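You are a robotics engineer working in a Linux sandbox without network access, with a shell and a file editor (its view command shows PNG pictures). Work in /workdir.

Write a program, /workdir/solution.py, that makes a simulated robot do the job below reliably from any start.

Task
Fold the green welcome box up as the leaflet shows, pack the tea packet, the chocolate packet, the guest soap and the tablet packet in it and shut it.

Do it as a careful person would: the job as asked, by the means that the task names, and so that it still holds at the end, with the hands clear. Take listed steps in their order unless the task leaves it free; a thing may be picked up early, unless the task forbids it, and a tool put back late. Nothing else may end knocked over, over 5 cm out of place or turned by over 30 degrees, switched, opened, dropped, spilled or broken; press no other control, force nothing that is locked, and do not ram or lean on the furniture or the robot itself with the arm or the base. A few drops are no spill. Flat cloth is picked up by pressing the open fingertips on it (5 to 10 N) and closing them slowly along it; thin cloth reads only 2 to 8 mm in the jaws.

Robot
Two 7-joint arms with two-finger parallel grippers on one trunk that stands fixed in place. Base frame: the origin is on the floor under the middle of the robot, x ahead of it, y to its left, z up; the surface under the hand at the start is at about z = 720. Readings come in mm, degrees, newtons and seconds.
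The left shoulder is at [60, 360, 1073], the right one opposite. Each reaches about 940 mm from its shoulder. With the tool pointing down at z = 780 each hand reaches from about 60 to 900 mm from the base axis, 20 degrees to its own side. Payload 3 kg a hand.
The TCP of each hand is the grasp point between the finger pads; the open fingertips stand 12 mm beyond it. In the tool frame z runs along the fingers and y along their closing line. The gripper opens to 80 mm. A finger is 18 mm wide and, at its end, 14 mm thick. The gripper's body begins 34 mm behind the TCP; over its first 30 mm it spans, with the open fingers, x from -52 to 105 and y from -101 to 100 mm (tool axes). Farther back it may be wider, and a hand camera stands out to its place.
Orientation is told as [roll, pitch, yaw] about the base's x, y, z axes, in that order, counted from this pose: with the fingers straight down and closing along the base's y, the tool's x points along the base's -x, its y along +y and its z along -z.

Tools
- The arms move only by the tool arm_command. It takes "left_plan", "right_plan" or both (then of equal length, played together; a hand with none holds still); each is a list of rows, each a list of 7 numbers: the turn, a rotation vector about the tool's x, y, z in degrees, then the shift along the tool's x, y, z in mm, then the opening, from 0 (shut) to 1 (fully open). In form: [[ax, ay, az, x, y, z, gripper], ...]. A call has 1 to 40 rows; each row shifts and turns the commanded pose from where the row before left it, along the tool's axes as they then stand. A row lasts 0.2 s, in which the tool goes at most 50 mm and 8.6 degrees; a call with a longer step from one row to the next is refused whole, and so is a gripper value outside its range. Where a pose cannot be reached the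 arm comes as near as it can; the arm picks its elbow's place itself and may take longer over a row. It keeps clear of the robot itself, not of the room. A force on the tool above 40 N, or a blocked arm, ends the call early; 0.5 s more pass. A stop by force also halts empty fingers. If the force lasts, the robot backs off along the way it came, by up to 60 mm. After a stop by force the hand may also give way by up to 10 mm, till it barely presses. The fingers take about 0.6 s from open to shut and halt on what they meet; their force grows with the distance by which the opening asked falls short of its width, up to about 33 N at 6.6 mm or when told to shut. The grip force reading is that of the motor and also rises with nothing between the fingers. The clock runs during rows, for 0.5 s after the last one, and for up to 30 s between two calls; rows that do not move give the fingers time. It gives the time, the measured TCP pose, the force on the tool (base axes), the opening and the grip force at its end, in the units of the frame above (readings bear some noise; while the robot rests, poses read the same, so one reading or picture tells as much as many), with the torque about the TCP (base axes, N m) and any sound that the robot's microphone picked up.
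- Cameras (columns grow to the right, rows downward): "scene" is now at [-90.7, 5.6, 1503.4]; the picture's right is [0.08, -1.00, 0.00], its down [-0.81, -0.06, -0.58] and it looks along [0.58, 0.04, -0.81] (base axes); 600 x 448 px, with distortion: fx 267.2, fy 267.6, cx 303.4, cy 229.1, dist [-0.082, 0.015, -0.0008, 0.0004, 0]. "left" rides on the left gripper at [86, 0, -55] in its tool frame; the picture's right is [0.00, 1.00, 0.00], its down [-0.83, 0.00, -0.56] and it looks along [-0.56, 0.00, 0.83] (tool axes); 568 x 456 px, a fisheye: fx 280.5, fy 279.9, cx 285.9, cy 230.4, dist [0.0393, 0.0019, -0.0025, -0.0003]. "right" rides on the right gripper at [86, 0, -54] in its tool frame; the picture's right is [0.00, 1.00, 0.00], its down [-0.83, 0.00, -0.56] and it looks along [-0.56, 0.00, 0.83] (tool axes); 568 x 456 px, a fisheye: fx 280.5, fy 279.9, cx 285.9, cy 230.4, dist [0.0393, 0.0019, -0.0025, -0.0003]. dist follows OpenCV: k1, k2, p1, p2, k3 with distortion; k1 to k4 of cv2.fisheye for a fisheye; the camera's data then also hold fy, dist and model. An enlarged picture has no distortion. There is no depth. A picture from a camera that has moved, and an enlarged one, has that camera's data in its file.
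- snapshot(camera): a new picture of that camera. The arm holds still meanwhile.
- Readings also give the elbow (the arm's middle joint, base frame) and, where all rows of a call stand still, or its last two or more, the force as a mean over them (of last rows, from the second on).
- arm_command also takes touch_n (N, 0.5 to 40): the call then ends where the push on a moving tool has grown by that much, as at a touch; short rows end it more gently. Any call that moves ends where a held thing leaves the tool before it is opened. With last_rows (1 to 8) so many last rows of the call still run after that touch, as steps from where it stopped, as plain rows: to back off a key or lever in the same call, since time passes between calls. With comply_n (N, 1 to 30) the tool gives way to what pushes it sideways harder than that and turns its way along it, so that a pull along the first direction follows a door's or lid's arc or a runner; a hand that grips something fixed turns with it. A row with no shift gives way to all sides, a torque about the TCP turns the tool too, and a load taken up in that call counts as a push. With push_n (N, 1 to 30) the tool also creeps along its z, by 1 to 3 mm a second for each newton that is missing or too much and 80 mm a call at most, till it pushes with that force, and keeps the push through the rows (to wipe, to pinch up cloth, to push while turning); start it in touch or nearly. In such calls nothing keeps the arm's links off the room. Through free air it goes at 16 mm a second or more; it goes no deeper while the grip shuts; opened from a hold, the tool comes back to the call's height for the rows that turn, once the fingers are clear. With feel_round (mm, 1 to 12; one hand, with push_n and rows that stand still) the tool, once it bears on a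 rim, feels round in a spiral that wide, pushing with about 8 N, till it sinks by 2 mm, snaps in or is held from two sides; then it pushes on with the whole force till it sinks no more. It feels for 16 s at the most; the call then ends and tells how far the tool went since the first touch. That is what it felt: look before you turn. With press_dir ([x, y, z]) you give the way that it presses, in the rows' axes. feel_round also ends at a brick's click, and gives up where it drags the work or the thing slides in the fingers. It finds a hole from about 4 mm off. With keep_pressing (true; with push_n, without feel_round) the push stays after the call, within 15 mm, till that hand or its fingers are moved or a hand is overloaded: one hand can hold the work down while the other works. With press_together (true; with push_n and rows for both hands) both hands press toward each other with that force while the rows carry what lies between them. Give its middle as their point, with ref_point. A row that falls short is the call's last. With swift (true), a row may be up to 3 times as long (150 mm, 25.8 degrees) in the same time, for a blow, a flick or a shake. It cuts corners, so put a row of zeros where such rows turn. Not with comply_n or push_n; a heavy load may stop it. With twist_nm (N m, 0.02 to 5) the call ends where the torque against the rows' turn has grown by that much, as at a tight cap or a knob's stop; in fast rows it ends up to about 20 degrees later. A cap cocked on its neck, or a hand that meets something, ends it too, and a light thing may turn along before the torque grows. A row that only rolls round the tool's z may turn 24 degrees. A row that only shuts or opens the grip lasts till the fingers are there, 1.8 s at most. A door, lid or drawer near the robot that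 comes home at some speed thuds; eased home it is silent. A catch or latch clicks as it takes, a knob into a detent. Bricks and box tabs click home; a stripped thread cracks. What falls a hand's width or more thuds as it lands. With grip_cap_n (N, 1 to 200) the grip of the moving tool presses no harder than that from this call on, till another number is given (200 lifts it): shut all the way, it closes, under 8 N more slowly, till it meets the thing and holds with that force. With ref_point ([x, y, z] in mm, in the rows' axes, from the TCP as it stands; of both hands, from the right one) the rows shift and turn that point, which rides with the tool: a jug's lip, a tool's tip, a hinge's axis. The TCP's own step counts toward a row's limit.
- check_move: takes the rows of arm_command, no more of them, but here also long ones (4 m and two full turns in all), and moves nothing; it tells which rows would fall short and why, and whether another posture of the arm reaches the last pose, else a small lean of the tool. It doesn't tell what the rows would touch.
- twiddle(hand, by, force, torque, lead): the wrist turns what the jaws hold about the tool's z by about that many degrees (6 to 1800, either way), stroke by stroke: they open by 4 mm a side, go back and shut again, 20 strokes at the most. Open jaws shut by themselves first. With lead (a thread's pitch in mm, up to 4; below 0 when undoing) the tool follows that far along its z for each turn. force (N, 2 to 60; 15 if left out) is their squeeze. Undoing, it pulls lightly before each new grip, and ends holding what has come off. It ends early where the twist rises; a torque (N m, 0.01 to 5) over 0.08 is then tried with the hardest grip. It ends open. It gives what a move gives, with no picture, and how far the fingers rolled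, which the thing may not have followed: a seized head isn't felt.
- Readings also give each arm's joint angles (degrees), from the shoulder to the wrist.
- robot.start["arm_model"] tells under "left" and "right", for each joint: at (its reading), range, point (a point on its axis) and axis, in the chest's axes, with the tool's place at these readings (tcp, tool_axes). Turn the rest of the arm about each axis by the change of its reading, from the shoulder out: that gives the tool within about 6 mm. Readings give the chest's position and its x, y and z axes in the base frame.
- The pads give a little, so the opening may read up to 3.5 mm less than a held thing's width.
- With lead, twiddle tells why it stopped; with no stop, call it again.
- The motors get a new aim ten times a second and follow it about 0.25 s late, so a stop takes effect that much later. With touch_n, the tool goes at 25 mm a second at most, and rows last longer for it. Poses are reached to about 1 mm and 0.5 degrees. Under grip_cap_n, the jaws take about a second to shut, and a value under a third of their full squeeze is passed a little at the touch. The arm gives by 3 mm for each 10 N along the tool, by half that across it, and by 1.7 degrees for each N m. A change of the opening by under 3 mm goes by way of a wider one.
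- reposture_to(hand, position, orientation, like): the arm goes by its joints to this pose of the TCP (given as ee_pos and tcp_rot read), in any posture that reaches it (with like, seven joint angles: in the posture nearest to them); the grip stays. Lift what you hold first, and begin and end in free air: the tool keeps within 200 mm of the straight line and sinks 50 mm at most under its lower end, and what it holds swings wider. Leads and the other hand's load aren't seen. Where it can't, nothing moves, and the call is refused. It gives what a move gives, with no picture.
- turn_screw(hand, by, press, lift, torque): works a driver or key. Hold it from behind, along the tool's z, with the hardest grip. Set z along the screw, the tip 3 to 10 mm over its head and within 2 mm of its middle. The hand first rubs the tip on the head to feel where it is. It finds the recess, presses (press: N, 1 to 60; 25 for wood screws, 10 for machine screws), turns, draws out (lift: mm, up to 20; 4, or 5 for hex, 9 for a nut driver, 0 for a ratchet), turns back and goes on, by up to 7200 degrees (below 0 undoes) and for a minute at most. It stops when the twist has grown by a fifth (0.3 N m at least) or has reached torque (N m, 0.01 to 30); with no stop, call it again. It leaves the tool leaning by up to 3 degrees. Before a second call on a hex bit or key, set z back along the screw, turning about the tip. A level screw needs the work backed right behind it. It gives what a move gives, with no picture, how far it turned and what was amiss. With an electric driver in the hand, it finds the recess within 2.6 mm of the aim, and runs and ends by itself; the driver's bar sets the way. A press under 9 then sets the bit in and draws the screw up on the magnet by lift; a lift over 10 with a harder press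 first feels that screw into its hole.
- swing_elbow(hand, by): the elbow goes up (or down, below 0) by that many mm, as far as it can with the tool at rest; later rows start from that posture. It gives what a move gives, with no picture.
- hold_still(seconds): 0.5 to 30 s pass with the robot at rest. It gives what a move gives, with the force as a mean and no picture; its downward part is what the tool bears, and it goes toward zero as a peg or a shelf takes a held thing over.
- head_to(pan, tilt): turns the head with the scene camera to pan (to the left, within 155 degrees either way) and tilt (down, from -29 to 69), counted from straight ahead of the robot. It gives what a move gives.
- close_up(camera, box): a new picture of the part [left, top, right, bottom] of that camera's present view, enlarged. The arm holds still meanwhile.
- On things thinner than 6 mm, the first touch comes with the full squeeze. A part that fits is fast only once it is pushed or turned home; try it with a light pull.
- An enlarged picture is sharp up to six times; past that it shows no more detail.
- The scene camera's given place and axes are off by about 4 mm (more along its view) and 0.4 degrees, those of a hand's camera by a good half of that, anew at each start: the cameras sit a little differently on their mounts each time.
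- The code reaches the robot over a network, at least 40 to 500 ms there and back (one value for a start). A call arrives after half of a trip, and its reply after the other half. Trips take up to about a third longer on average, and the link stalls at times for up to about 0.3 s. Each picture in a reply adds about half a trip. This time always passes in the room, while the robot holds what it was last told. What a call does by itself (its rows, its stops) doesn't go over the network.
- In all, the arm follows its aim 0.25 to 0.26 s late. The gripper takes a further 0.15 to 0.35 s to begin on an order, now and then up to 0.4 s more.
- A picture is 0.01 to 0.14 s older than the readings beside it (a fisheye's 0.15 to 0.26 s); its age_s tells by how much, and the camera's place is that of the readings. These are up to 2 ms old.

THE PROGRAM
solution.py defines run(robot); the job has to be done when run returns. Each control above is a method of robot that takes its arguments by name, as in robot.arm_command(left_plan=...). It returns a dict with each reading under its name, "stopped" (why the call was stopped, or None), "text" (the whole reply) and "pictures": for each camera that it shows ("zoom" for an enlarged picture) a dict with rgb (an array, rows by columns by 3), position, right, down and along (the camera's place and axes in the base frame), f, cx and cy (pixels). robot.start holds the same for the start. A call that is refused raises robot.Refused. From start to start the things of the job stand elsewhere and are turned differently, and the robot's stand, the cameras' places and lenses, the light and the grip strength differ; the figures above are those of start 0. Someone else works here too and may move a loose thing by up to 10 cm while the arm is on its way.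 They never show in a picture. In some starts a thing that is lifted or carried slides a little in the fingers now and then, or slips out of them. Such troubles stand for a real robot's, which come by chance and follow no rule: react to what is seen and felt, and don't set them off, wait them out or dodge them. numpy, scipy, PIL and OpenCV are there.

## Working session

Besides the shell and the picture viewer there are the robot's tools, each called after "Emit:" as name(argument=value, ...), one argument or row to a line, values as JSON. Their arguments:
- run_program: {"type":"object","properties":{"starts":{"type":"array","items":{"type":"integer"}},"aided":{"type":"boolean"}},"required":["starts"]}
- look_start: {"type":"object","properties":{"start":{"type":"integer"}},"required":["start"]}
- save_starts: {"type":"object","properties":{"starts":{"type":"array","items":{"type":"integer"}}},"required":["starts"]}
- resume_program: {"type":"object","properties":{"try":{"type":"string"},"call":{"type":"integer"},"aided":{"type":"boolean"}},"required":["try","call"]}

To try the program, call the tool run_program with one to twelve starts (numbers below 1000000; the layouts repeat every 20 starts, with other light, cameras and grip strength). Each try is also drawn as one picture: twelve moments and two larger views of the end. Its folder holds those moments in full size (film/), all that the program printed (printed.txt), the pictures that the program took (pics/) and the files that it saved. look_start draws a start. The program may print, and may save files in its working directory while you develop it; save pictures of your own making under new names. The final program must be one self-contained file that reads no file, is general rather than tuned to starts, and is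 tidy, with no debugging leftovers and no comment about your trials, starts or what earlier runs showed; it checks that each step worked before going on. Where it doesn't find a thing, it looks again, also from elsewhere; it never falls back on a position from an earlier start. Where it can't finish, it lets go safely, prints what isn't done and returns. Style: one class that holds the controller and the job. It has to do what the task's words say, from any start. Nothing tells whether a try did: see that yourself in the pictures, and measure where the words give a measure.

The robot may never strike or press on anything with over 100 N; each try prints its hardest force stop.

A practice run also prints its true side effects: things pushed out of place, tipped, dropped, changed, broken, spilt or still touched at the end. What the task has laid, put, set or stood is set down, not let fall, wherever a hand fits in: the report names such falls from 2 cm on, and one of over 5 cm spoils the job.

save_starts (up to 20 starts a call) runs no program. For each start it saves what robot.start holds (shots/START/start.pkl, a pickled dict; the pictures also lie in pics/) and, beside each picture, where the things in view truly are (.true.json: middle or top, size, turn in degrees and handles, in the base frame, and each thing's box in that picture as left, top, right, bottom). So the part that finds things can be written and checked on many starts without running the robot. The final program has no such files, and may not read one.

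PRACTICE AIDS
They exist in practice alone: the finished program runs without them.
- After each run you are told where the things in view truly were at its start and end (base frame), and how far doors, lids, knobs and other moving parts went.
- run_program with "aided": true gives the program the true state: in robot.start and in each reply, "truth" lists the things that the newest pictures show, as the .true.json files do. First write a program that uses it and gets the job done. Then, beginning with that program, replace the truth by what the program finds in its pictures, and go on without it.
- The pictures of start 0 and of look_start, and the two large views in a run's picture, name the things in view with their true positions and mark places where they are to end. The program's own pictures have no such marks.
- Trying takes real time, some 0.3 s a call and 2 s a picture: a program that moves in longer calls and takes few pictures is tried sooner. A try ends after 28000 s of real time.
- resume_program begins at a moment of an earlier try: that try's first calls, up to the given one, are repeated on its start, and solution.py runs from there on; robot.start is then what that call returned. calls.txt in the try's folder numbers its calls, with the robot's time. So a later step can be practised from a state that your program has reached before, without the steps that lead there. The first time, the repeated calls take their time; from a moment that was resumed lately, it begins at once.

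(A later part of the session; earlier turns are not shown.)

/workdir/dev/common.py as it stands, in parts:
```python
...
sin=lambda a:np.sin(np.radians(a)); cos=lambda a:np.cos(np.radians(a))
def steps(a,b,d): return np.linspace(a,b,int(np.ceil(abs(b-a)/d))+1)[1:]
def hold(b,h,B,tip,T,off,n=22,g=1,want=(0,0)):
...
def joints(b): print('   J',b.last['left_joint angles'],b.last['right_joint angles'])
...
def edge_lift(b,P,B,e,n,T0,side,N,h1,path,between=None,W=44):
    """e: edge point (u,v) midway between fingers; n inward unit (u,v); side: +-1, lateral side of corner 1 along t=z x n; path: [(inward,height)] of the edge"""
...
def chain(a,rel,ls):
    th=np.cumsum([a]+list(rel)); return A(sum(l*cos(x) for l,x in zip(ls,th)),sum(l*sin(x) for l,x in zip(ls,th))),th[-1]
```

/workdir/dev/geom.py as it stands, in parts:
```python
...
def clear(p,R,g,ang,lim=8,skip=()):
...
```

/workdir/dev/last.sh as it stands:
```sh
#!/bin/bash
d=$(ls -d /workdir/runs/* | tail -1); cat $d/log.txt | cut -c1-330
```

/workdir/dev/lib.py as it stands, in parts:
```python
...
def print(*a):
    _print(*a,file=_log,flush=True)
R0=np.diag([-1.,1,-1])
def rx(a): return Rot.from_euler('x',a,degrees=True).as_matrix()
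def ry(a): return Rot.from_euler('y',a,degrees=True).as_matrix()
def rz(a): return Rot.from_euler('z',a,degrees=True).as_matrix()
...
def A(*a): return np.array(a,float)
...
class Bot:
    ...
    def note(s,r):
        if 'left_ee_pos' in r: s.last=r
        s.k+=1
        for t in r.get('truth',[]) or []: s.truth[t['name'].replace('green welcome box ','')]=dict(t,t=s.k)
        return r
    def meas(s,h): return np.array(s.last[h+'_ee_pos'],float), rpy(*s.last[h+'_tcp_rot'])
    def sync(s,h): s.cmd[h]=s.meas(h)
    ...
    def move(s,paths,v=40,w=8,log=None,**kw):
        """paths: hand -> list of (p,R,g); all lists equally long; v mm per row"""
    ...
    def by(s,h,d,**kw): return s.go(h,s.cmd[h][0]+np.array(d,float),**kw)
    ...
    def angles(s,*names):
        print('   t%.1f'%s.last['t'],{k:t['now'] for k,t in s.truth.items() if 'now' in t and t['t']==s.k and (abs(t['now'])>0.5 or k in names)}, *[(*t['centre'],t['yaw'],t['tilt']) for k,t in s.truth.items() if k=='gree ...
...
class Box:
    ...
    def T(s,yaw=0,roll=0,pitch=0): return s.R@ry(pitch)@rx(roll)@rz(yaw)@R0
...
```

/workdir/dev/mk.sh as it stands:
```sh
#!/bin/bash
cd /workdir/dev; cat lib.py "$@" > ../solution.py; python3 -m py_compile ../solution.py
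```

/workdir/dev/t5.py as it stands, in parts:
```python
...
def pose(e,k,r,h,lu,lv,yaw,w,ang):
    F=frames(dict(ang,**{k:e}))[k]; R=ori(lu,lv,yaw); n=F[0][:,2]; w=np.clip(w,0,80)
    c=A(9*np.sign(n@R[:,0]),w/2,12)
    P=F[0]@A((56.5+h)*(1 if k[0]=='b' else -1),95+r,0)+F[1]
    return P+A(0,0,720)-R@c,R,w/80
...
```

```bash
cd /workdir/dev; python3 - <<'E'
import pickle,pprint
s=pickle.load(open('../shots/0/start.pkl','rb'))
print(s.keys()); pprint.pprint(s['arm_model'],width=200)
s=pickle.load(open('../shots/7/start.pkl','rb'))
pprint.pprint(s['arm_model']['left'],width=200); print(s['text'])
E
python3 - <<'E'
import pickle
for i in range(20):
    s=pickle.load(open(f'/workdir/shots/{i}/start.pkl','rb')); print(i,s['chest position'],s['left_ee_pos'],s['left_tcp_rot'],s['right_ee_pos'],s['left_joint angles'],s['head pan, tilt'], s['pictures']['scene']['position'])
E
```

```text
dict_keys(['stopped', 'text', 't', 'left_ee_pos', 'left_tcp_rot', 'left_force', 'left_wrist_torque', 'left_grip_width', 'left_finger_force', 'left_joint angles', 'left_elbow', 'right_ee_pos', 'right_tcp_rot', 'right_force', 'right_wrist_torque', 'right_grip_width', 'right_finger_force', 'right_joint angles', 'right_elbow', 'chest position', 'chest axes', 'head pan, tilt', 'pictures', 'arm_model'])
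{'left': {'at': [10.1, -17.53, 8.56, 139.33, 3.03, 58.05, 16.67],
          'axis': [[0.0, 0.0, -1.0], [0.1754, 0.9845, 0.0], [0.2965, -0.0528, -0.9536], [0.3132, 0.9486, 0.0448], [-0.8129, 0.2434, 0.5292], [0.2868, 0.958, -0.0001], [0.0001, 0.0001, 1.0]],
          'point': [[60.0, 360.0, 0.0], [60.0, 360.0, 0.0], [-33.7, 376.7, 301.3], [40.8, 351.0, 325.9], [393.4, 240.8, 192.6], [393.4, 240.8, 192.6], [477.7, 215.6, 85.6]],
          'range': [[-164.0, 164.0], [-99.0, 99.0], [-164.0, 164.0], [6.0, 174.0], [-164.0, 164.0], [-33.0, 179.0], [-209.0, 119.0]],
          'slides': [False, False, False, False, False, False, False],
          'tcp': [477.7, 215.6, -14.4],
          'tool_axes': [[-1.0, -0.0001, 0.0001], [-0.0001, 1.0, -0.0001], [-0.0001, -0.0001, -1.0]]},
 'right': {'at': [9.59, 2.8, 4.83, 128.25, -0.32, 48.95, 14.62],
           'axis': [[0.0, 0.0, 1.0], [-0.1665, 0.986, 0.0], [0.0482, 0.0081, 0.9988], [-0.2489, 0.9685, 0.0041], [0.7298, 0.1904, -0.6566], [-0.2524, 0.9676, 0.0], [0.0001, 0.0, -1.0]],
           'point': [[60.0, -360.0, 0.0], [60.0, -360.0, 0.0], [75.2, -357.4, 315.6], [155.0, -336.9, 311.6], [487.8, -250.6, 121.7], [487.8, -250.6, 121.7], [573.0, -228.4, 14.7]],
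           'range': [[-164.0, 164.0], [-99.0, 99.0], [-164.0, 164.0], [6.0, 174.0], [-164.0, 164.0], [-33.0, 179.0], [-209.0, 119.0]],
           'slides': [False, False, False, False, False, False, False],
           'tcp': [573.0, -228.4, -85.3],
           'tool_axes': [[-1.0, 0.0, -0.0001], [0.0, 1.0, 0.0], [0.0001, 0.0, -1.0]]}}
{'at': [1.0, -6.92, 0.54, 140.75, 0.09, 46.17, 1.47],
 'axis': [[0.0, 0.0, -1.0], [0.0175, 0.9998, 0.0], [0.1204, -0.0021, -0.9927], [0.0268, 0.9996, 0.0011], [-0.7212, 0.0185, 0.6925], [0.0257, 0.9997, 0.0], [0.0, 0.0, 1.0]],
 'point': [[60.0, 360.0, 0.0], [60.0, 360.0, 0.0], [22.0, 360.7, 313.7], [103.8, 358.5, 323.6], [437.9, 349.7, 117.2], [437.9, 349.7, 117.2], [525.8, 347.5, 10.2]],
 'range': [[-164.0, 164.0], [-99.0, 99.0], [-164.0, 164.0], [6.0, 174.0], [-164.0, 164.0], [-33.0, 179.0], [-209.0, 119.0]],
 'slides': [False, False, False, False, False, False, False],
 'tcp': [525.8, 347.5, -89.8],
 'tool_axes': [[-1.0, 0.0001, 0.0], [0.0001, 1.0, 0.0], [0.0, 0.0, -1.0]]}
t: 0.0
left_ee_pos: [525.8, 347.6, 983.1]
left_tcp_rot: [0.0, 0.0, 0.0]
left_force: [-0.1, 0.2, -0.1]
left_wrist_torque: [0.0, 0.01, 0.02]
left_grip_width: 80.3
left_finger_force: 0.1
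left_joint angles: [1.0, -6.9, 0.5, 140.7, 0.1, 46.2, 1.5]
left_elbow: [103.6, 357.9, 1400.4]
right_ee_pos: [513.0, -152.8, 986.5]
right_tcp_rot: [0.0, 0.0, 0.0]
right_force: [-0.4, -0.3, -0.6]
right_wrist_torque: [0.04, 0.01, 0.0]
right_grip_width: 79.9
right_finger_force: 0.1
right_joint angles: [16.7, -2.1, 7.9, 134.5, 0.4, 47.6, 24.3]
right_elbow: [122.4, -330.9, 1392.7]
chest position: [-0.0, -0.1, 1073.1]
chest axes: [[1.0, 0.0, 0.0], [0.0, 1.0, 0.0], [0.0, 0.0, 1.0]]
head pan, tilt: [4.7, 48.7]
0 [0.1, 0.0, 1073.0] [477.6, 215.4, 1058.6] [0.0, 0.0, 0.0] [573.0, -228.4, 987.8] [10.1, -17.5, 8.6, 139.3, 3.0, 58.1, 16.7] [4.3, 54.4] [ -90.7    5.6 1503.4]
1 [0.1, 0.0, 1072.8] [552.1, 281.8, 958.1] [0.0, 0.0, 0.0] [561.1, -121.9, 1003.8] [4.9, 0.8, 4.1, 135.9, -0.1, 43.3, 9.1] [-0.3, 55.2] [-9.1400e+01 -4.0000e-01  1.5024e+03]
2 [-0.1, 0.1, 1073.0] [462.3, 286.1, 1022.4] [0.0, 0.0, 0.0] [630.5, -138.4, 1036.2] [6.9, -20.6, 3.5, 148.1, 1.5, 52.5, 9.2] [5.2, 54.0] [ -90.4    6.7 1503.9]
3 [-0.1, 0.1, 1073.0] [485.0, 195.3, 969.8] [0.0, 0.0, 0.0] [565.9, -176.6, 986.3] [15.6, -7.2, 5.6, 143.4, 1.1, 43.8, 20.3] [-1.8, 51.8] [ -87.9   -2.5 1506.7]
4 [0.2, 0.1, 1073.2] [553.6, 163.9, 957.3] [0.0, 0.0, 0.0] [471.2, -225.3, 977.2] [18.7, 5.9, 3.0, 129.4, -0.4, 44.8, 22.0] [-5.6, 51.4] [ -87.9   -7.5 1507.3]
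5 [0.0, 0.0, 1073.1] [469.2, 263.9, 1054.2] [0.0, 0.0, 0.0] [539.5, -146.6, 1049.7] [5.2, -21.2, 7.7, 143.4, 3.3, 57.7, 10.6] [2.1, 50.7] [ -86.9    2.8 1508.2]
6 [0.1, -0.2, 1073.1] [594.3, 275.7, 962.0] [0.0, 0.0, 0.1] [660.2, -196.7, 1004.1] [5.1, 6.9, 4.0, 127.2, -0.7, 45.9, 9.5] [3.2, 51.6] [ -87.8    4.2 1507. ]
7 [-0.0, -0.1, 1073.1] [525.8, 347.6, 983.1] [0.0, 0.0, 0.0] [513.0, -152.8, 986.5] [1.0, -6.9, 0.5, 140.7, 0.1, 46.2, 1.5] [4.7, 48.7] [ -85.2    6.5 1511. ]
8 [-0.0, 0.1, 1072.9] [593.6, 177.2, 972.6] [0.0, 0.0, 0.0] [611.1, -243.8, 1011.0] [12.1, 9.5, 7.0, 121.9, -1.5, 48.7, 20.0] [0.7, 53.0] [-8.9200e+01  8.0000e-01  1.5052e+03]
9 [-0.1, 0.1, 1073.0] [678.7, 135.2, 1053.6] [0.0, 0.0, 0.0] [561.9, -292.4, 1043.9] [18.0, 20.1, 2.2, 93.9, -0.8, 66.0, 20.5] [3.8, 53.9] [ -90.2    4.9 1504. ]
10 [-0.0, -0.0, 1072.9] [554.7, 345.8, 954.3] [0.0, 0.0, 0.0] [534.0, -85.5, 1020.1] [2.7, 0.7, -1.0, 136.7, 0.0, 42.6, 1.6] [4.9, 53.5] [ -89.9    6.3 1504.5]
11 [0.1, -0.1, 1073.1] [591.8, 282.2, 1012.0] [0.0, 0.0, 0.0] [566.3, -176.2, 983.9] [5.6, 2.1, 2.8, 125.2, -0.1, 52.8, 8.4] [0.0, 52.1] [ -88.2    0.  1506.4]
12 [-0.2, 0.0, 1072.9] [509.4, 277.9, 1015.3] [0.0, 0.0, 0.1] [519.6, -141.0, 1010.8] [6.0, -11.5, 4.3, 140.3, 1.1, 51.1, 9.6] [2.3, 48.7] [ -85.1    3.2 1511. ]
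13 [-0.1, -0.1, 1072.8] [544.5, 186.2, 1046.2] [0.0, 0.0, 0.0] [527.4, -262.7, 1029.6] [14.4, -4.0, 5.3, 127.1, 0.4, 56.9, 19.4] [1.8, 49.8] [ -86.1    2.5 1509.5]
14 [-0.1, 0.0, 1073.0] [587.0, 250.9, 1054.1] [0.0, 0.0, 0.0] [644.4, -221.7, 970.0] [8.2, -0.6, 3.6, 121.8, 0.0, 58.7, 11.7] [-2.7, 50.5] [ -86.8   -3.6 1508.6]
15 [0.0, -0.1, 1073.1] [430.6, 296.1, 1003.9] [0.0, 0.0, 0.0] [493.3, -148.5, 977.8] [5.0, -25.2, 4.9, 155.0, 2.7, 50.1, 7.7] [7.7, 53.5] [ -90.3   10.  1504.6]
16 [-0.0, -0.1, 1072.9] [556.7, 307.3, 1042.0] [0.0, 0.0, 0.0] [654.0, -219.5, 976.2] [2.7, -6.3, 3.3, 130.4, 0.4, 55.9, 5.8] [8.4, 51.5] [ -88.5   11.2 1507.1]
17 [-0.0, 0.1, 1073.1] [544.4, 183.6, 953.1] [0.0, 0.0, 0.0] [514.0, -236.9, 981.0] [15.2, 3.9, 4.8, 132.7, -0.5, 43.4, 20.4] [-6.2, 51.9] [ -88.5   -8.3 1506.6]
18 [-0.0, 0.3, 1073.1] [447.6, 290.4, 1017.6] [0.0, 0.0, 0.0] [505.1, -144.6, 1002.8] [4.8, -23.1, 5.4, 151.0, 2.7, 52.0, 8.1] [9.9, 50.0] [ -87.3   13.4 1509.2]
19 [0.1, -0.1, 1073.0] [499.2, 153.3, 958.8] [0.0, 0.0, 0.0] [503.3, -324.5, 955.8] [20.6, -1.3, 4.6, 138.4, 0.1, 42.9, 25.1] [-4.5, 52.7] [ -89.1   -5.9 1505.5]
```

```bash
cd /workdir/dev; cat > kin.py <<'E'
import numpy as np
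from scipy.spatial.transform import Rotation as Rot
class Arm:
    def __init__(s,m,chest=(0,0,1073.)):
        s.q0=np.radians(m['at']); s.ax=np.array(m['axis'],float); s.ax/=np.linalg.norm(s.ax,axis=1)[:,None]
        s.pt=np.array(m['point'],float)+chest; s.p0=np.array(m['tcp'],float)+chest; s.R0=np.array(m['tool_axes'],float).T
        s.lo,s.hi=np.radians(m['range']).T
    def fk(s,q):
        R=np.eye(3); t=np.zeros(3); ax=[]; pt=[]
        Q=Rot.from_rotvec(s.ax*(q-s.q0)[:,None]).as_matrix()
        for i in range(7):
            ax.append(R@s.ax[i]); pt.append(R@s.pt[i]+t)
            t=t+R@(s.pt[i]-Q[i]@s.pt[i]); R=R@Q[i]
        p=R@s.p0+t; ax=np.array(ax); pt=np.array(pt)
        return p,R@s.R0,np.vstack([np.cross(ax,p-pt).T/300,ax.T]),pt
    def ik(s,p,R,q,pull=0.,ref=None,n=40):
        q=np.array(q,float)
        for i in range(n):
            p1,R1,J,_=s.fk(q); e=np.r_[(p-p1)/300,Rot.from_matrix(R@R1.T).as_rotvec()]
            Ji=J.T@np.linalg.inv(J@J.T+1e-4*np.eye(6)); d=Ji@e
            if pull and i<n-8: d+=(np.eye(7)-Ji@J)@(pull*(ref-q))
            elif np.abs(e).max()<1e-4: break
            q=np.clip(q+d*min(1,.3/max(np.abs(d).max(),1e-9)),s.lo,s.hi)
        return q,np.abs(e).max()
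    def margin(s,q): return np.degrees(np.minimum(q-s.lo,s.hi-q))
E
cat > t6.py <<'E'
from geom import *
from kin import *
import builtins,pickle; print=builtins.print
st=pickle.load(open('../shots/0/start.pkl','rb')); arm={h:Arm(st['arm_model'][h]) for h in (L,Rr)}
def best(h,poses,n=40,show=4):
    a=arm[h]; rng=np.random.default_rng(0); out=[]
    for k in range(n):
        q,e=a.ik(*poses[0][:2],rng.uniform(a.lo,a.hi)*.5+np.radians([10,0,0,60,0,20,0]),n=60)
        if e>1e-3: continue
        Q=[q]
        for p in poses[1:]:
            q,e=a.ik(*p[:2],q)
            if e>1e-3: break
            Q.append(q)
        else:
            Q=np.array(Q); out.append((min(a.margin(q).min() for q in Q),np.degrees(np.abs(np.diff(Q,axis=0)).sum(0).max()) if len(Q)>1 else 0,np.degrees(Q[0]),np.degrees(Q[-1]),a.fk(Q[0])[3][3],min(np.linalg.svd(a.fk(q)[2])[1][-1] for q in Q)))
    out.sort(key=lambda o:-o[0]+.1*o[1])
    for o in out[:show]: print('margin %.0f travel %.0f'%o[:2],o[2].round(),o[3].round(),'elbow',o[4].round(),'sv %.2f'%o[5])
if __name__=='__main__':
  print(arm[L].fk(np.radians([133.1, -39.7, -101.8, 144.5, 136.7, -16.5, -116.3]))[0], arm[Rr].fk(np.radians([-5.3, 33.2, 15.2, 155.8, -47.5, -16.2, -35.3]))[0])
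  for x in (373,450):
    B=Box(x,0,0)
    ori=lambda lu,lv,yaw:B.R@ry(lu)@rx(-lv)@rz(yaw)@R0
    fork=lambda u,v,z,lu,lv,yaw:B.pose((u,v,z),ori(lu,lv,yaw),(0,40,12))+(1,)
    print('back ear',x); best(L,[fork(*w) for w in [(76,230,80,0,35,-75),(76,136,30,0,35,-75),(52,140,28,0,30,-74),(38,136,31,0,29,-67),(26,126,32,0,27,-56),(18,113,32,0,23,-44),(15,97,32,-1,20,-32),(17,82,32,-4,17,-20),(25,68,35,-8,20,-8)]],80,6)
    print('front ear'); best(L,[fork(*w) for w in [(-85,190,80,-18,30,20),(-80,131,28,-18,30,20),(-62.6,129.6,31.7,-15,30,18.5),(-50.7,124.8,34.5,-11,30,16.5),(-41,116,36.7,-7,30,13),(-31,105,38,-3,30,5),(-20,93,38,0,30,0),(-19,80,37.6,0,30,0),(-25.8,69,36.3,0,30,0)]],80,6)
E
time python3 t6.py
```

```text
[349.7 142.2 845.1] [ 373.9 -162.6  737.1]
back ear 373
margin 18 travel 64 [ -26.   11.   39.  156.   75.   28. -134.] [ 22.  30.  28. 129. 130.  -6. -96.] elbow [ 192.  366. 1372.] sv 0.10
margin 19 travel 66 [ -24.   10.   37.  155.   75.   29. -134.] [ 23.  30.  28. 130. 128.  -6. -93.] elbow [ 191.  364. 1372.] sv 0.09
margin 19 travel 71 [ -20.   10.   34.  155.   76.   30. -134.] [ 25.  29.  26. 131. 121.  -4. -86.] elbow [ 190.  359. 1372.] sv 0.07
margin 19 travel 72 [ -20.   10.   33.  155.   76.   30. -134.] [ 25.  29.  26. 132. 121.  -4. -85.] elbow [ 190.  359. 1372.] sv 0.06
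margin 19 travel 84 [  61.   12.  -47.  155.   84.   43. -137.] [ 77.  26. -24. 139. 106.  15. -56.] elbow [ 172.  282. 1370.] sv 0.20
margin 19 travel 85 [  81.   21.  -66.  155.   89.   52. -138.] [ 93.  31. -40. 140. 107.  23. -52.] elbow [ 157.  227. 1355.] sv 0.25
front ear
margin 7 travel 59 [ 69.  -4. -28. 167. 146.  18. -89.] [ 65.  19. -15. 145. 109.  24. -54.] elbow [ 114.  329. 1394.] sv 0.22
margin 7 travel 60 [ 68.  -4. -28. 167. 146.  18. -89.] [ 65.  19. -15. 145. 109.  24. -54.] elbow [ 114.  329. 1394.] sv 0.22
margin 7 travel 60 [ 67.  -4. -26. 167. 146.  18. -89.] [ 63.  19. -13. 145. 109.  24. -55.] elbow [ 113.  328. 1394.] sv 0.22
margin 7 travel 63 [ 60.  -4. -20. 167. 145.  19. -88.] [ 56.  19.  -6. 145. 109.  22. -56.] elbow [ 111.  326. 1394.] sv 0.22
margin 7 travel 64 [ 57.  -4. -16. 167. 145.  19. -88.] [ 52.  18.  -3. 145. 109.  21. -56.] elbow [ 110.  325. 1394.] sv 0.22
margin 5 travel 67 [ 50.  -4.  -9. 167. 145.  19. -87.] [ 44.  19.   5. 145. 109.  19. -58.] elbow [ 108.  323. 1394.] sv 0.22
back ear 450
margin 32 travel 85 [  61.   25.  -51.  142.   83.   54. -133.] [ 80.  35. -36. 131.  95.  25. -48.] elbow [ 204.  231. 1336.] sv 0.27
margin 32 travel 86 [  69.   30.  -59.  142.   87.   59. -133.] [ 87.  38. -43. 131.  98.  30. -47.] elbow [ 197.  202. 1324.] sv 0.30
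margin 32 travel 87 [  71.   32.  -61.  142.   88.   61. -133.] [ 89.  39. -45. 131.  98.  32. -46.] elbow [ 194.  192. 1319.] sv 0.31
margin 32 travel 84 [  54.   22.  -43.  142.   81.   50. -132.] [ 73.  32. -29. 131.  93.  22. -48.] elbow [ 208.  252. 1343.] sv 0.24
margin 32 travel 84 [  50.   21.  -40.  142.   80.   48. -132.] [ 70.  31. -26. 131.  92.  20. -48.] elbow [ 210.  262. 1346.] sv 0.23
margin 32 travel 85 [  47.   20.  -36.  142.   79.   47. -132.] [ 67.  31. -22. 131.  91.  18. -48.] elbow [ 212.  269. 1347.] sv 0.22
front ear
margin 15 travel 49 [ 88.   5. -53. 159. 127.  23. -72.] [ 82.  30. -41. 138. 100.  39. -44.] elbow [ 129.  287. 1384.] sv 0.25
margin 16 travel 59 [ 65.   3. -30. 158. 128.  21. -75.] [ 62.  24. -20. 137.  96.  29. -46.] elbow [ 136.  296. 1384.] sv 0.24
margin 16 travel 60 [ 62.   3. -28. 158. 128.  21. -75.] [ 59.  24. -17. 137.  96.  28. -46.] elbow [ 137.  297. 1384.] sv 0.23
margin 16 travel 61 [ 59.   3. -24. 158. 128.  21. -75.] [ 56.  24. -14. 137.  95.  27. -47.] elbow [ 137.  298. 1384.] sv 0.23
margin 16 travel 61 [ 59.   3. -24. 158. 128.  21. -75.] [ 55.  24. -14. 137.  95.  27. -47.] elbow [ 138.  298. 1384.] sv 0.23
margin 16 travel 65 [ 50.   3. -16. 158. 128.  20. -76.] [ 46.  23.  -5. 137.  94.  24. -47.] elbow [ 139.  300. 1384.] sv 0.23
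real	0m2.915s
user	0m2.993s
sys	0m0.052s
```

```bash
cd /workdir/dev; cat >> common.py <<'E'
def mp(B,sg,tip,lu=0,lv=0,yaw=0,off=(0,0,12),g=None):
    R=B.R@ry(lu)@rx(-sg*lv)@rz(sg*yaw)@R0
    return B.pose((tip[0],sg*tip[1],tip[2]),R,(off[0],sg*off[1],off[2]))+(g,)
def side_pt(a,b,c,r):
    (s,z),th=chain(a,(b,c),(59.1,6.75,r)); return 98.3+s+1.5*sin(th),1.5+z-1.5*cos(th)
def roll_path(B,sg,a0=40):
    out=[]
    for a,b,c,r,lv in [(a0-8,0,0,43,20),(a0+10,4,4,43,20),(65,8,8,43,20),(80,10,10,43,20),(92,12,12,43,20),(92,30,15,43,20),(92,45,18,47,20)]:
        out.append(mp(B,sg,(0,*side_pt(a,b,c,r)),0,lv,0,(0,-26-14,12),52/80))
    for b,c,r,lv in [(60,20,39,20),(70,30,41,17),(80,40,42,10),(88,50,42,3),(90,65,41,0),(90,78,40,0),(90,90,40,0)]:
        v,z=side_pt(90,b,c,r); w=(99.8-v)/cos(lv)
        out.append(mp(B,sg,(0,v,z),0,lv,0,(0,-w/2,12),w/80))
    return out
def repost(b,h,pose,like):
    e=Rot.from_matrix(pose[1]@R0.T).as_euler('xyz',degrees=True)
    r=b.note(b.r.reposture_to(hand=h,position=[float(x) for x in pose[0]],orientation=[float(x) for x in e],like=[float(x) for x in like])); b.sync(h)
    print('repost',h,r[h+'_joint angles'],b.meas(h)[0]-pose[0])
E
cat > t7.py <<'E'
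from t6 import *
exec(open('common.py').read())
B=Box(0,0,0); ang=dict(front=79,back=78,lid=1,beL=74,feL=70)
for u,lu in ((-12,10),(-8,8),(-15,12),(-18,12)):
    print(u,lu,clear(*mp(B,-1,(u,102,3),lu,0,0,(-9,0,12),1),ang,14))
st=[(32,0,0),(50,4,4),(65,8,8),(80,10,10),(92,12,12),(92,30,15),(92,45,18),(90,60,20),(90,70,30),(90,80,40),(90,88,50),(90,90,65),(90,90,78),(90,90,90)]
for p,(a,b,c) in zip(roll_path(B,1),st): print(a,b,c,p[0],round(p[2]*80),clear(*p,dict(ang,oL=a,tL=b,iL=c,beL=90,feL=90,back=82,front=82),9))
B=Box(373,23,0)
print('roll'); best(L,roll_path(B,1),80)
print('lift'); best(L,[mp(B,1,(-36,*side_pt(a,5,5,43)),-lu,0,-90,(-9,-36,12),.55) for a,lu in ((0,0),(5,15),(40,25),(80,25))],80)
print('hold'); best(Rr,[mp(B,-1,(-12,102,3),10,0,0,(-9,0,12),1)],80)
B=Box(0,0,0)
for a,lu in ((5,15),(40,20),(60,25),(80,25)): print(a,clear(*mp(B,1,(-36,*side_pt(a,7,7,43)),-lu,0,-90,(-9,-36,12),.55),dict(ang,oL=a,tL=7,iL=7),14))
E
python3 t7.py
```

```text
-12 10 {'tip+/table': 3.0, 'tip-/table': 3.0, 'tip-/oR': 0.1, 'tip-/tR': 0.6, 'tip-/iR': 6.8}
-8 8 {'cam/front': 11.7, 'cam/feR': 13.7, 'tip+/table': 3.0, 'tip-/table': 3.0, 'tip-/oR': 0.1, 'tip-/tR': 0.6, 'tip-/iR': 6.8}
-15 12 {'tip+/table': 3.0, 'tip-/table': 3.0, 'tip-/oR': 0.3, 'tip-/tR': 0.6, 'tip-/iR': 6.8}
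-18 12 {'tip+/table': 3.0, 'tip-/table': 3.0, 'tip-/oR': 0.5, 'tip-/tR': 0.7, 'tip-/iR': 6.8}
32 0 0 [  0.  233.1 775.5] 52 {'tip-/iL': -8.3, 'shank-/iL': 5.2}
50 4 4 [  0.  206.  805.5] 52 {'tip-/iL': -2.9, 'shank-/iL': 3.1}
65 8 8 [  0.  175.2 821.3] 52 {'tip-/iL': 0.2, 'shank-/iL': 3.7}
80 10 10 [  0.  144.3 826.7] 52 {'tip-/iL': 0.3, 'shank-/iL': 5.8}
92 12 12 [  0.  118.8 824. ] 52 {'tip-/iL': 0.3, 'shank-/iL': 8.5}
92 30 15 [  0.  103.9 814.3] 52 {'tip-/iL': 0.3}
92 45 18 [  0.  91. 804.] 52 {'tip-/iL': 0.3}
90 60 20 [  0.   81.2 795.2] 48 {'tip+/feL': 6.9, 'tip+/beL': 6.9, 'tip+/oL': 0.5, 'tip+/tL': 1.6, 'tip+/iL': 8.2, 'tip-/iL': 0.2}
90 70 30 [  0.   79.1 781.3] 51 {'tip+/feL': 3.8, 'tip+/beL': 3.8, 'tip+/oL': 0.3, 'tip+/tL': 5.2, 'shank+/oL': 8.4, 'shank+/tL': 8.4, 'tip-/iL': 0.3}
90 80 40 [  0.   79.2 769.9] 46 {'tip+/feL': 3.4, 'tip+/beL': 3.4, 'tip+/oL': 0.1, 'tip+/tL': 8.0, 'shank+/oL': 6.3, 'shank+/tL': 7.6, 'tip-/iL': 0.9}
90 88 50 [  0.   81.7 761.6] 38 {'tip+/feL': 3.3, 'tip+/beL': 3.3, 'tip+/oL': 0.0, 'shank+/feL': 7.4, 'shank+/beL': 7.4, 'shank+/oL': 4.1, 'shank+/tL': 4.7, 'tip-/iL': 0.9}
90 90 65 [  0.   86.3 756.1] 27 {'body/oL': 8.0, 'body/tL': 8.0, 'body/iL': 8.0, 'tip+/feL': 3.3, 'tip+/beL': 3.3, 'tip+/oL': 0.0, 'shank+/feL': 6.4, 'shank+/beL': 6.4, 'shank+/oL': 3.0, 'shank+/tL': 3.0, 'tip-/iL': 0.3}
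90 90 78 [  0.   90.8 753.8] 18 {'body/feL': 7.6, 'body/beL': 7.6, 'body/oL': 5.7, 'body/tL': 5.7, 'body/iL': 5.7, 'tip+/feL': 3.3, 'tip+/beL': 3.3, 'tip+/oL': -0.0, 'shank+/feL': 6.3, 'shank+/beL': 6.3, 'shank+/oL': 3.0, 'shank+/tL': 3.0, 'tip-/iL': -0.0, 'shank-/iL': 6.9}
90 90 90 [  0.   94.9 752.6] 10 {'body/feL': 6.5, 'body/beL': 6.5, 'body/oL': 4.5, 'body/tL': 4.5, 'body/iL': 4.5, 'tip+/feL': 3.3, 'tip+/beL': 3.3, 'tip+/oL': 0.0, 'tip+/iL': 6.8, 'shank+/feL': 6.3, 'shank+/beL': 6.3, 'shank+/oL': 3.0, 'shank+/tL': 3.0, 'tip-/feL': 3.5, 'tip-/beL': 3.5, 'tip-/oL': 6.8, 'tip-/iL': -0.0, 'shank-/feL': 6.5, 'shank-/beL': 6.5, 'shank-/tL': 3.0, 'shank-/iL': 3.0}
roll
margin 14 travel 43 [-87.  64.  63. 158. -94.  37.  61.] [-46.  64.  66. 145. -93.  55.  94.] elbow [ 148.  656. 1178.] sv 0.32
margin 14 travel 43 [  97.  -57. -119.  158.  -91.   31.   62.] [ 138.  -57. -117.  145.  -90.   48.   94.] elbow [ 167.  636. 1210.] sv 0.27
margin 14 travel 43 [-78. -50. 108. 159. 103.  63. -59.] [-61. -59. 116. 145.  91.  50. -19.] elbow [  84.   91. 1256.] sv 0.37
margin 14 travel 42 [-77. -54. 107. 159. 105.  67. -58.] [-59. -63. 114. 145.  93.  54. -19.] elbow [  74.   78. 1238.] sv 0.40
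lift
margin 20 travel 57 [ -99.  -33.  139.  153.   87.   21. -132.] [ -75.  -19.  131.  146.  139.  -11. -171.] elbow [ 148.  147. 1305.] sv 0.14
margin 14 travel 53 [  39.   34.  -28.  138. -126.  -19.   53.] [ 25.  -1.   4. 159. -94.  12.  31.] elbow [ 268.  243. 1295.] sv 0.15
margin 13 travel 51 [ -75.  -52.  121.  153.   97.   43. -131.] [ -48.  -28.  112.  159.   92.    3. -113.] elbow [  60.   76. 1234.] sv 0.09
margin 14 travel 63 [ 138.  -35. -136.  153.  -89.   23.   -5.] [ 139.    2. -110.  159.  -94.   10.   31.] elbow [ 268.  472. 1299.] sv 0.12
hold
margin 35 travel 0 [-74. -46. 127. 139.  75.  46. -10.] [-74. -46. 127. 139.  75.  46. -10.] elbow [  53.  -89. 1256.] sv 0.42
margin 34 travel 0 [-76. -45. 129. 140.  74.  44. -10.] [-76. -45. 129. 140.  74.  44. -10.] elbow [  61.  -94. 1262.] sv 0.40
margin 32 travel 0 [-79. -42. 132. 140.  71.  41.  -9.] [-79. -42. 132. 140.  71.  41.  -9.] elbow [  75. -101. 1272.] sv 0.39
margin 32 travel 0 [ 82.  32. -31. 142.  57.  29.  -1.] [ 82.  32. -31. 142.  57.  29.  -1.] elbow [ 135. -142. 1304.] sv 0.31
5 {'tip+/iL': 7.6, 'tip-/iL': -6.3, 'shank-/iL': 7.9}
40 {'tip+/iL': 6.3, 'tip-/iL': -8.0, 'shank-/iL': 0.4}
60 {'tip+/iL': 9.3, 'tip-/iL': -3.9, 'shank-/iL': -2.2}
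80 {'tip+/iL': 9.6, 'tip-/iL': 0.1, 'shank-/iL': -0.5}
```

```bash
cd /workdir/dev; python3 - <<'E'
s=open('common.py').read()
s=s.replace('''def roll_path(B,sg,a0=40):
    out=[]
    for a,b,c,r,lv in [(a0-8,0,0,43,20),(a0+10,4,4,43,20),(65,8,8,43,20),(80,10,10,43,20),(92,12,12,43,20),(92,30,15,43,20),(92,45,18,47,20)]:
        out.append(mp(B,sg,(0,*side_pt(a,b,c,r)),0,lv,0,(0,-26-14,12),52/80))
''','''def side_tip(a,b,c,ov,lv,L=55):
    if a+b+c>=90-lv: return side_pt(a,b,c,L-ov)
    v,z=side_pt(a,b,c,L); return v-ov*sin(lv),z-ov*cos(lv)
def roll_path(B,sg,a0=40):
    out=[]
    for a,b,c,r,lv in [(a0-8,0,0,43,20),(a0+10,4,4,43,20),(65,8,8,43,20),(80,10,10,43,20),(92,12,12,43,20),(92,30,15,43,20),(92,45,18,47,20)]:
        out.append(mp(B,sg,(0,*side_tip(a,b,c,55-r,lv)),0,lv,0,(0,-26-14,12),52/80))
''')
open('common.py','w').write(s)
s=open('t6.py').read()
s=s.replace("        if e>1e-3: continue\n","        if e>1e-3 or abs(a.fk(q)[3][3][1])<250 or abs(q[0])>1.4 or abs(q[2])>1.4: continue\n")
open('t6.py','w').write(s)
E
python3 t7.py | grep -A16 '^roll'
cat > e28.py <<'E'
def run(robot):
    b=Bot(robot); B=Box(373.5,23.3,-.3); H,P=Rr,L
    b.by(P,[0,40,60]); b.sync(P)
    repost(b,P,mp(B,1,(0,245,130),0,0,-90),[30,20,0,145,0,25,-60])
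    b.by(H,[0,0,14],v=5); b.sync(H)
    b.move({H:[mp(B,-1,(0,200,90),0,20,-90,(9,0,12),1),mp(B,-1,(-12,150,110),10,0,0,(-9,0,12),1),mp(B,-1,(-12,102,70),10,0,0,(-9,0,12),1)]},log='H'); b.sync(H); joints(b)
    TH=B.T(pitch=10)
    ls=(59.1,6.75,58.1); ed=lambda a:chain(a,A(.5,.45)*min(a,14),ls)[0]
    aa=np.arange(0,30.1,1.); path=[(124-ed(a)[0],ed(a)[1]) for a in aa]; N=3.5
    p2,pose,rho=edge_lift(b,P,B,(0,222.3),(0,-1),B.T(-90),1,N,20,path,between=lambda:hold(b,H,B,(-12,-102),TH,(-9,0,12),n=24),W=44)
    hs=[q[1] for q in path]; a1=np.interp(20,hs,aa); n=B.R@A(0,-1,0); pd=list(b.cmd[P][1].T@n)
    w=[pose(p2+n*(ed(a1)[0]-ed(a)[0])+A(0,0,1)*(ed(a)[1]-20-np.interp(a,[a1,20],[0,-4]))) for a in steps(a1,20,2)]
    r=b.move({P:w},push_n=N,press_dir=pd,log='to20',v=10); b.angles()
    c2=A(-9,-36,12); q=B.R.T@(b.cmd[P][0]+b.cmd[P][1]@c2-B.o); print('c2',q,'nom',side_tip(20,7,6,14,0,58))
    if r['stopped']: return
    a0=20
    for a in (40,60,82):
        r=b.move({P:[mp(B,1,(q[0],*side_tip(t,7,6,14,0,58)),-np.interp(t,[20,60],[rho,25]),0,-92,c2) for t in steps(a0,a,4)]},v=12,log=f'to{a}'); b.angles(); a0=a
        if r['stopped']: return
    b.move({P:[mp(B,1,(q[0],*side_tip(t,0,0,14,0,58)),-25,0,-92,c2) for t in steps(82,34,8)]},v=25,log='back'); b.by(P,[0,20,40]); b.angles(); joints(b)
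E
./mk.sh common.py e28.py; tail -1 ../runs/044_start0/calls.txt
```

```text
roll
margin 14 travel 71 [ 58.  17. -36. 158.  91.  28. -65.] [ 81.  28. -31. 148.  62.  16.  -8.] elbow [ 185.  252. 1355.] sv 0.18
margin 14 travel 73 [ 56.  17. -34. 158.  91.  28. -65.] [ 79.  27. -29. 148.  60.  15.  -7.] elbow [ 186.  256. 1356.] sv 0.18
margin 14 travel 74 [ 53.  16. -32. 158.  90.  27. -65.] [ 77.  27. -27. 148.  59.  14.  -6.] elbow [ 188.  260. 1356.] sv 0.18
margin 14 travel 74 [ 53.  16. -32. 158.  90.  27. -65.] [ 77.  27. -27. 148.  59.  14.  -6.] elbow [ 188.  261. 1356.] sv 0.18
lift
margin 14 travel 72 [-31.  30.  34. 153. -84.  16.  -6.] [-25.  -1.  54. 159. -94.  11.  31.] elbow [ 269.  432. 1313.] sv 0.14
margin 14 travel 73 [-29.  29.  32. 153. -84.  15.  -7.] [-22.  -1.  51. 159. -94.  11.  31.] elbow [ 269.  425. 1315.] sv 0.14
margin 15 travel 74 [-27.  29.  31. 153. -83.  14.  -7.] [-20.  -1.  49. 159. -94.  11.  31.] elbow [ 269.  421. 1317.] sv 0.14
margin 15 travel 75 [-26.  28.  29. 153. -82.  13.  -7.] [-18.  -1.  47. 159. -94.  11.  31.] elbow [ 269.  415. 1318.] sv 0.14
hold
margin 32 travel 0 [-12.  39.  42. 142. -53.  26.  76.] [-12.  39.  42. 142. -53.  26.  76.] elbow [ 312. -359. 1280.] sv 0.32
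margin 32 travel 0 [-11.  38.  41. 142. -51.  25.  75.] [-11.  38.  41. 142. -51.  25.  75.] elbow [ 309. -352. 1284.] sv 0.32
margin 31 travel 0 [-10.  38.  40. 143. -50.  25.  74.] [-10.  38.  40. 143. -50.  25.  74.] elbow [ 308. -350. 1285.] sv 0.32
margin 31 travel 0 [ -7.  36.  38. 143. -46.  23.  72.] [ -7.  36.  38. 143. -46.  23.  72.] elbow [ 302. -338. 1291.] sv 0.31
5 {'tip+/iL': 7.6, 'tip-/iL': -6.3, 'shank-/iL': 7.9}
40 {'tip+/iL': 6.3, 'tip-/iL': -8.0, 'shank-/iL': 0.4}
94 201.3 s arm_command
```

Emit:
resume_program(
  try="044_start0",
  call=94,
  aided=true,
)

```text
start 0: the program ran to its end; ended at 237 s after 20 calls; force stops 1, the hardest at 40 N; side effects: wb box is still touched; wb box right side is still touched; picture: runs/045_start0/film.png
truly, at the start (base frame, mm): green welcome box middle [365.0, 25.0, 721.0], turned -89.0 degrees; tea packet middle [620.0, 201.0, 731.0], turned 140.0 degrees; green welcome box inside top [369.0, 25.0, 723.0], turned -89.0 degrees; chocolate packet middle [545.0, 311.0, 728.0], turned -176.0 degrees; guest soap middle [633.0, -224.0, 729.0], turned -53.0 degrees; tablet packet middle [533.0, -238.0, 729.0], turned 161.0 degrees; green welcome box right lid wing middle [539.0, -80.0, 721.0], turned to 0.0 degrees (shut 90.0, open 0.0); green welcome box right back ear middle [453.0, -93.0, 721.0], turned to 0.0 degrees (shut 90.0, open 0.0); welcome box leaflet middle [800.0, -64.0, 853.0], turned -91.0 degrees; green welcome box right inner wall middle [370.0, -169.0, 721.0], turned to 0.0 degrees (shut 90.0, open 0.0); green welcome box left back ear middle [447.0, 147.0, 721.0], turned to 0.0 degrees (shut 90.0, open 0.0); green welcome box right wall top middle [369.0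, -136.0, 721.0], turned to 0.0 degrees (shut 90.0, open 0.0); green welcome box left lid wing middle [533.0, 138.0, 721.0], turned to 0.0 degrees (shut 90.0, open 0.0); green welcome box left inner wall middle [360.0, 218.0, 721.0], turned to 0.0 degrees (shut 90.0, open 0.0); green welcome box left wall top middle [361.0, 185.0, 721.0], turned to 0.0 degrees (shut 90.0, open 0.0); green welcome box right outer wall middle [368.0, -103.0, 721.0], turned to -0.0 degrees (shut 90.0, open 0.0)
truly, at the end (base frame, mm): green welcome box middle [373.0, 23.0, 721.0], turned -90.0 degrees; tea packet middle [620.0, 201.0, 731.0], turned 140.0 degrees; green welcome box inside top [377.0, 23.0, 723.0], turned -90.0 degrees; chocolate packet middle [545.0, 311.0, 728.0], turned -176.0 degrees; guest soap middle [633.0, -224.0, 729.0], turned -53.0 degrees; tablet packet middle [533.0, -238.0, 729.0], turned 161.0 degrees; green welcome box right outer wall middle [372.0, -105.0, 721.0], turned to -0.1 degrees (shut 90.0, open 0.0); green welcome box right front ear middle [309.0, -97.0, 749.0], turned to -0.9 degrees (shut 90.0, open 0.0); green welcome box right wall top middle [372.0, -138.0, 721.0], turned to 0.5 degrees (shut 90.0, open 0.0); green welcome box right back ear middle [439.0, -97.0, 748.0], turned to -1.2 degrees (shut 90.0, open 0.0); green welcome box left inner wall middle [374.0, 216.0, 722.0], turned to -0.0 degrees (shut 90.0, open 0.0); green welcome box right inner wall middle [372.0, -170.0, 722.0], turned to 0.9 degrees (shut 90.0, open 0.0); green welcome box left wall top middle [374.0, 184.0, 722.0], turned to -0.2 degrees (shut 90.0, open 0.0); green welcome box front wall middle [309.0, 23.0, 750.0], turned to 76.0 degrees (shut 90.0,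 open 0.0); green welcome box left outer wall middle [374.0, 151.0, 722.0], turned to 0.4 degrees (shut 90.0, open 0.0); green welcome box left front ear middle [332.0, 128.0, 754.0], turned to 65.8 degrees (shut 90.0, open 0.0)
truly, parts that move: green welcome box right lid wing turns from 90 (shut) to 0 (open) degrees: 0 at the start, 0 to 0.1 on the way, 0.1 at the end; green welcome box right back ear turns from 90 (shut) to 0 (open) degrees: 0 at the start, -1.2 to 0 on the way, -1.2 at the end; green welcome box right inner wall turns from 90 (shut) to 0 (open) degrees: 0 at the start, 0 to 0.9 on the way, 0.9 at the end; green welcome box left back ear turns from 90 (shut) to 0 (open) degrees: 0 at the start, 0 to 130.5 on the way, 74 at the end; green welcome box right wall top turns from 90 (shut) to 0 (open) degrees: 0 at the start, -1 to 0.5 on the way, 0.5 at the end; green welcome box left lid wing turns from 90 (shut) to 0 (open) degrees: 0 at the start, 0 to 0 on the way, 0 at the end; green welcome box left inner wall turns from 90 (shut) to 0 (open) degrees: 0 at the start, 0 to 1.1 on the way, -0 at the end; green welcome box left wall top turns from 90 (shut) to 0 (open) degrees: 0 at the start, -0.2 to 0.9 on the way, -0.2 at the end
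```

```bash
cd /workdir/dev; ./last.sh
```

```text
t202.7  l [348.2 183.9 904.3] err[-0.2  2.6 -1.1] 0.1d F[ 0.1  0.2 -0.1] g79.9  stops so far: 1, the hardest at 46 N
repost left [14.5, -10.0, 2.0, 169.2, 0.5, 20.8, -74.2] [-0.3  0.1 -0.1]
t208.0  r [ 373.2 -163.4  737.5] err[0. 0. 0.] 0.0d F[0.2 0.6 0.7] g79.8 stopped in row 2 (right hand): F passed its limit at 40 N (the reading stops so far: 2, the hardest at 46 N
t212.0 H r [354.8 -77.6 803.4] err[0.6 1.  0. ] 0.4d F[0.2 0.  0.4] g79.8  stops so far: 2, the hardest at 46 N
   J [14.5, -10.0, 2.0, 169.2, 0.5, 20.8, -74.2] [-13.3, 22.3, 49.0, 148.0, -24.1, 27.6, 57.8]
t213.3  l [373.9 258.2 758.2] err[-1.6 -1.7  0.1] 0.3d F[ 0.3 -0.2 -0.1] g43.9  stops so far: 2, the hardest at 46 N
t214.7  l [377.6 261.1 736.1] err[2.1 1.2 0. ] 0.3d F[ 0.3 -0.5 -0.6] g43.9  stops so far: 2, the hardest at 46 N
t216.4  l [376.6 260.9 733.5] err[0. 0. 0.] 0.0d F[-0.1  0.   0.4] g43.9 stopped in row 5 (left hand): F changed by as much as was asked; the c stops so far: 2, the hardest at 46 N
t217.4  r [353.8 -77.8 739.9] err[-0.4  0.8 -0.5] 0.1d F[-1.   0.1 -0.1] g79.8  stops so far: 2, the hardest at 46 N
t218.7  r [354.1 -77.6 737. ] err[0. 0. 0.] 0.0d F[0.2 0.3 0.4] g79.8 stopped in row 3 (right hand): F changed by as much as was asked; the  stops so far: 2, the hardest at 46 N
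t220.0 press r [353.9 -77.4 736.1] err[0. 0. 0.] 0.0d F[-3.6 -3.8 23.9] g79.6  stops so far: 2, the hardest at 46 N
t221.4 trim r [353.9 -77.4 736. ] err[0. 0. 0.] 0.0d F[-1.9 -1.  23.2] g79.6  stops so far: 2, the hardest at 46 N
t222.6  l [376.7 259.  733.8] err[0.1 0.1 0. ] 0.0d F[ 0.5 -0.3 -0.7] g43.9  stops so far: 2, the hardest at 46 N
t224.3 push l [376.5 256.9 734. ] err[0. 0. 0.] 0.0d F[ 0.6  2.1 -0.4] g43.9  stops so far: 2, the hardest at 46 N
   t224.3 {'right inner wall': 0.9, 'right front ear': -0.9, 'right back ear': -1.2, 'front wall': 76.0, 'back wall': 69.4} (373.0, 23.0, 721.0, -90.0, 0)
corner1 [ 37.1 223.4   0.9]
t226.1 hand l [374.1 255.9 743.4] err[0. 0. 0.] 0.0d F[0.  6.1 0.8] g43.9  stops so far: 2, the hardest at 46 N
   t226.1 {'right inner wall': 0.9, 'right front ear': -0.9, 'right back ear': -1.2, 'left wall top': 0.9, 'left inner wall': 1.1, 'front wall': 76.0, 'back wall': 69.4} (373.0, 23.0, 721.0, -90.0, 0)
corner2 [-32.1 223.1   2.4] [-0.6 -1.4 22.9]
t228.2 to20 l [373.7 249.2 782.8] err[0. 0. 0.] 0.0d F[0.2 0.1 0. ] g43.9  stops so far: 2, the hardest at 46 N
   t228.2 {'right inner wall': 0.9, 'right front ear': -0.9, 'left front ear': 65.8, 'right back ear': -1.2, 'front wall': 76.0} (373.0, 23.0, 721.0, -90.0, 0)
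c2 [-32.3 215.7  41.9] nom (np.float64(209.3099794200758), np.float64(41.1088845227424))
t230.0 to40 l [372.6 215.8 819.2] err[ 0.3  0.5 -0.3] 0.4d F[-0.8  0.4 -0.3] g43.9  stops so far: 2, the hardest at 46 N
   t230.0 {'right inner wall': 0.9, 'right front ear': -0.9, 'left front ear': 65.8, 'right back ear': -1.2, 'front wall': 76.0} (373.0, 23.0, 721.0, -90.0, 0)
t231.6 to60 l [370.2 179.8 846.1] err[ 0.3 -0.1 -0. ] 0.3d F[-0.2  0.   0.8] g43.9  stops so far: 2, the hardest at 46 N
   t231.6 {'right inner wall': 0.9, 'right front ear': -0.9, 'left front ear': 65.8, 'right back ear': -1.2, 'left back ear': 74.0, 'front wall': 76.0} (373.0, 23.0, 721.0, -90.0, 0)
t233.5 to82 l [368.5 135.  858.2] err[-1.1 -0.4  1.2] 0.3d F[ 0.3 -0.1 -0.4] g43.9  stops so far: 2, the hardest at 46 N
   t233.5 {'right inner wall': 0.9, 'right front ear': -0.9, 'left front ear': 65.8, 'right back ear': -1.2, 'left back ear': 74.0, 'front wall': 76.0, 'back wall': 69.4} (373.0, 23.0, 721.0, -90.0, 0)
t235.7 back l [371.3 231.2 801.8] err[ 1.2 -1.7  0.1] 0.5d F[0.5 0.7 0.3] g43.9  stops so far: 2, the hardest at 46 N
t236.8  l [371.4 235.8 812.6] err[  1.3 -17.1 -29.1] 0.5d F[-0.2  0.1  0.2] g43.9  left hand out of reach, approached as far as the arm can: row 1 (row 1: joint 4, 6 at its end (1 is at the shoulder); short by 12.0 mm and 0.0 degrees) stops so far: 2, the hardest at 46 N
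   t236.8 {'right inner wall': 0.9, 'right front ear': -0.9, 'left front ear': 65.8, 'right back ear': -1.2, 'front wall': 76.0} (373.0, 23.0, 721.0, -90.0, 0)
   J [31.9, 15.2, 5.3, 173.6, 30.7, -32.6, -84.8] [1.4, 32.4, 31.3, 144.3, -36.8, 19.2, 66.2]
```

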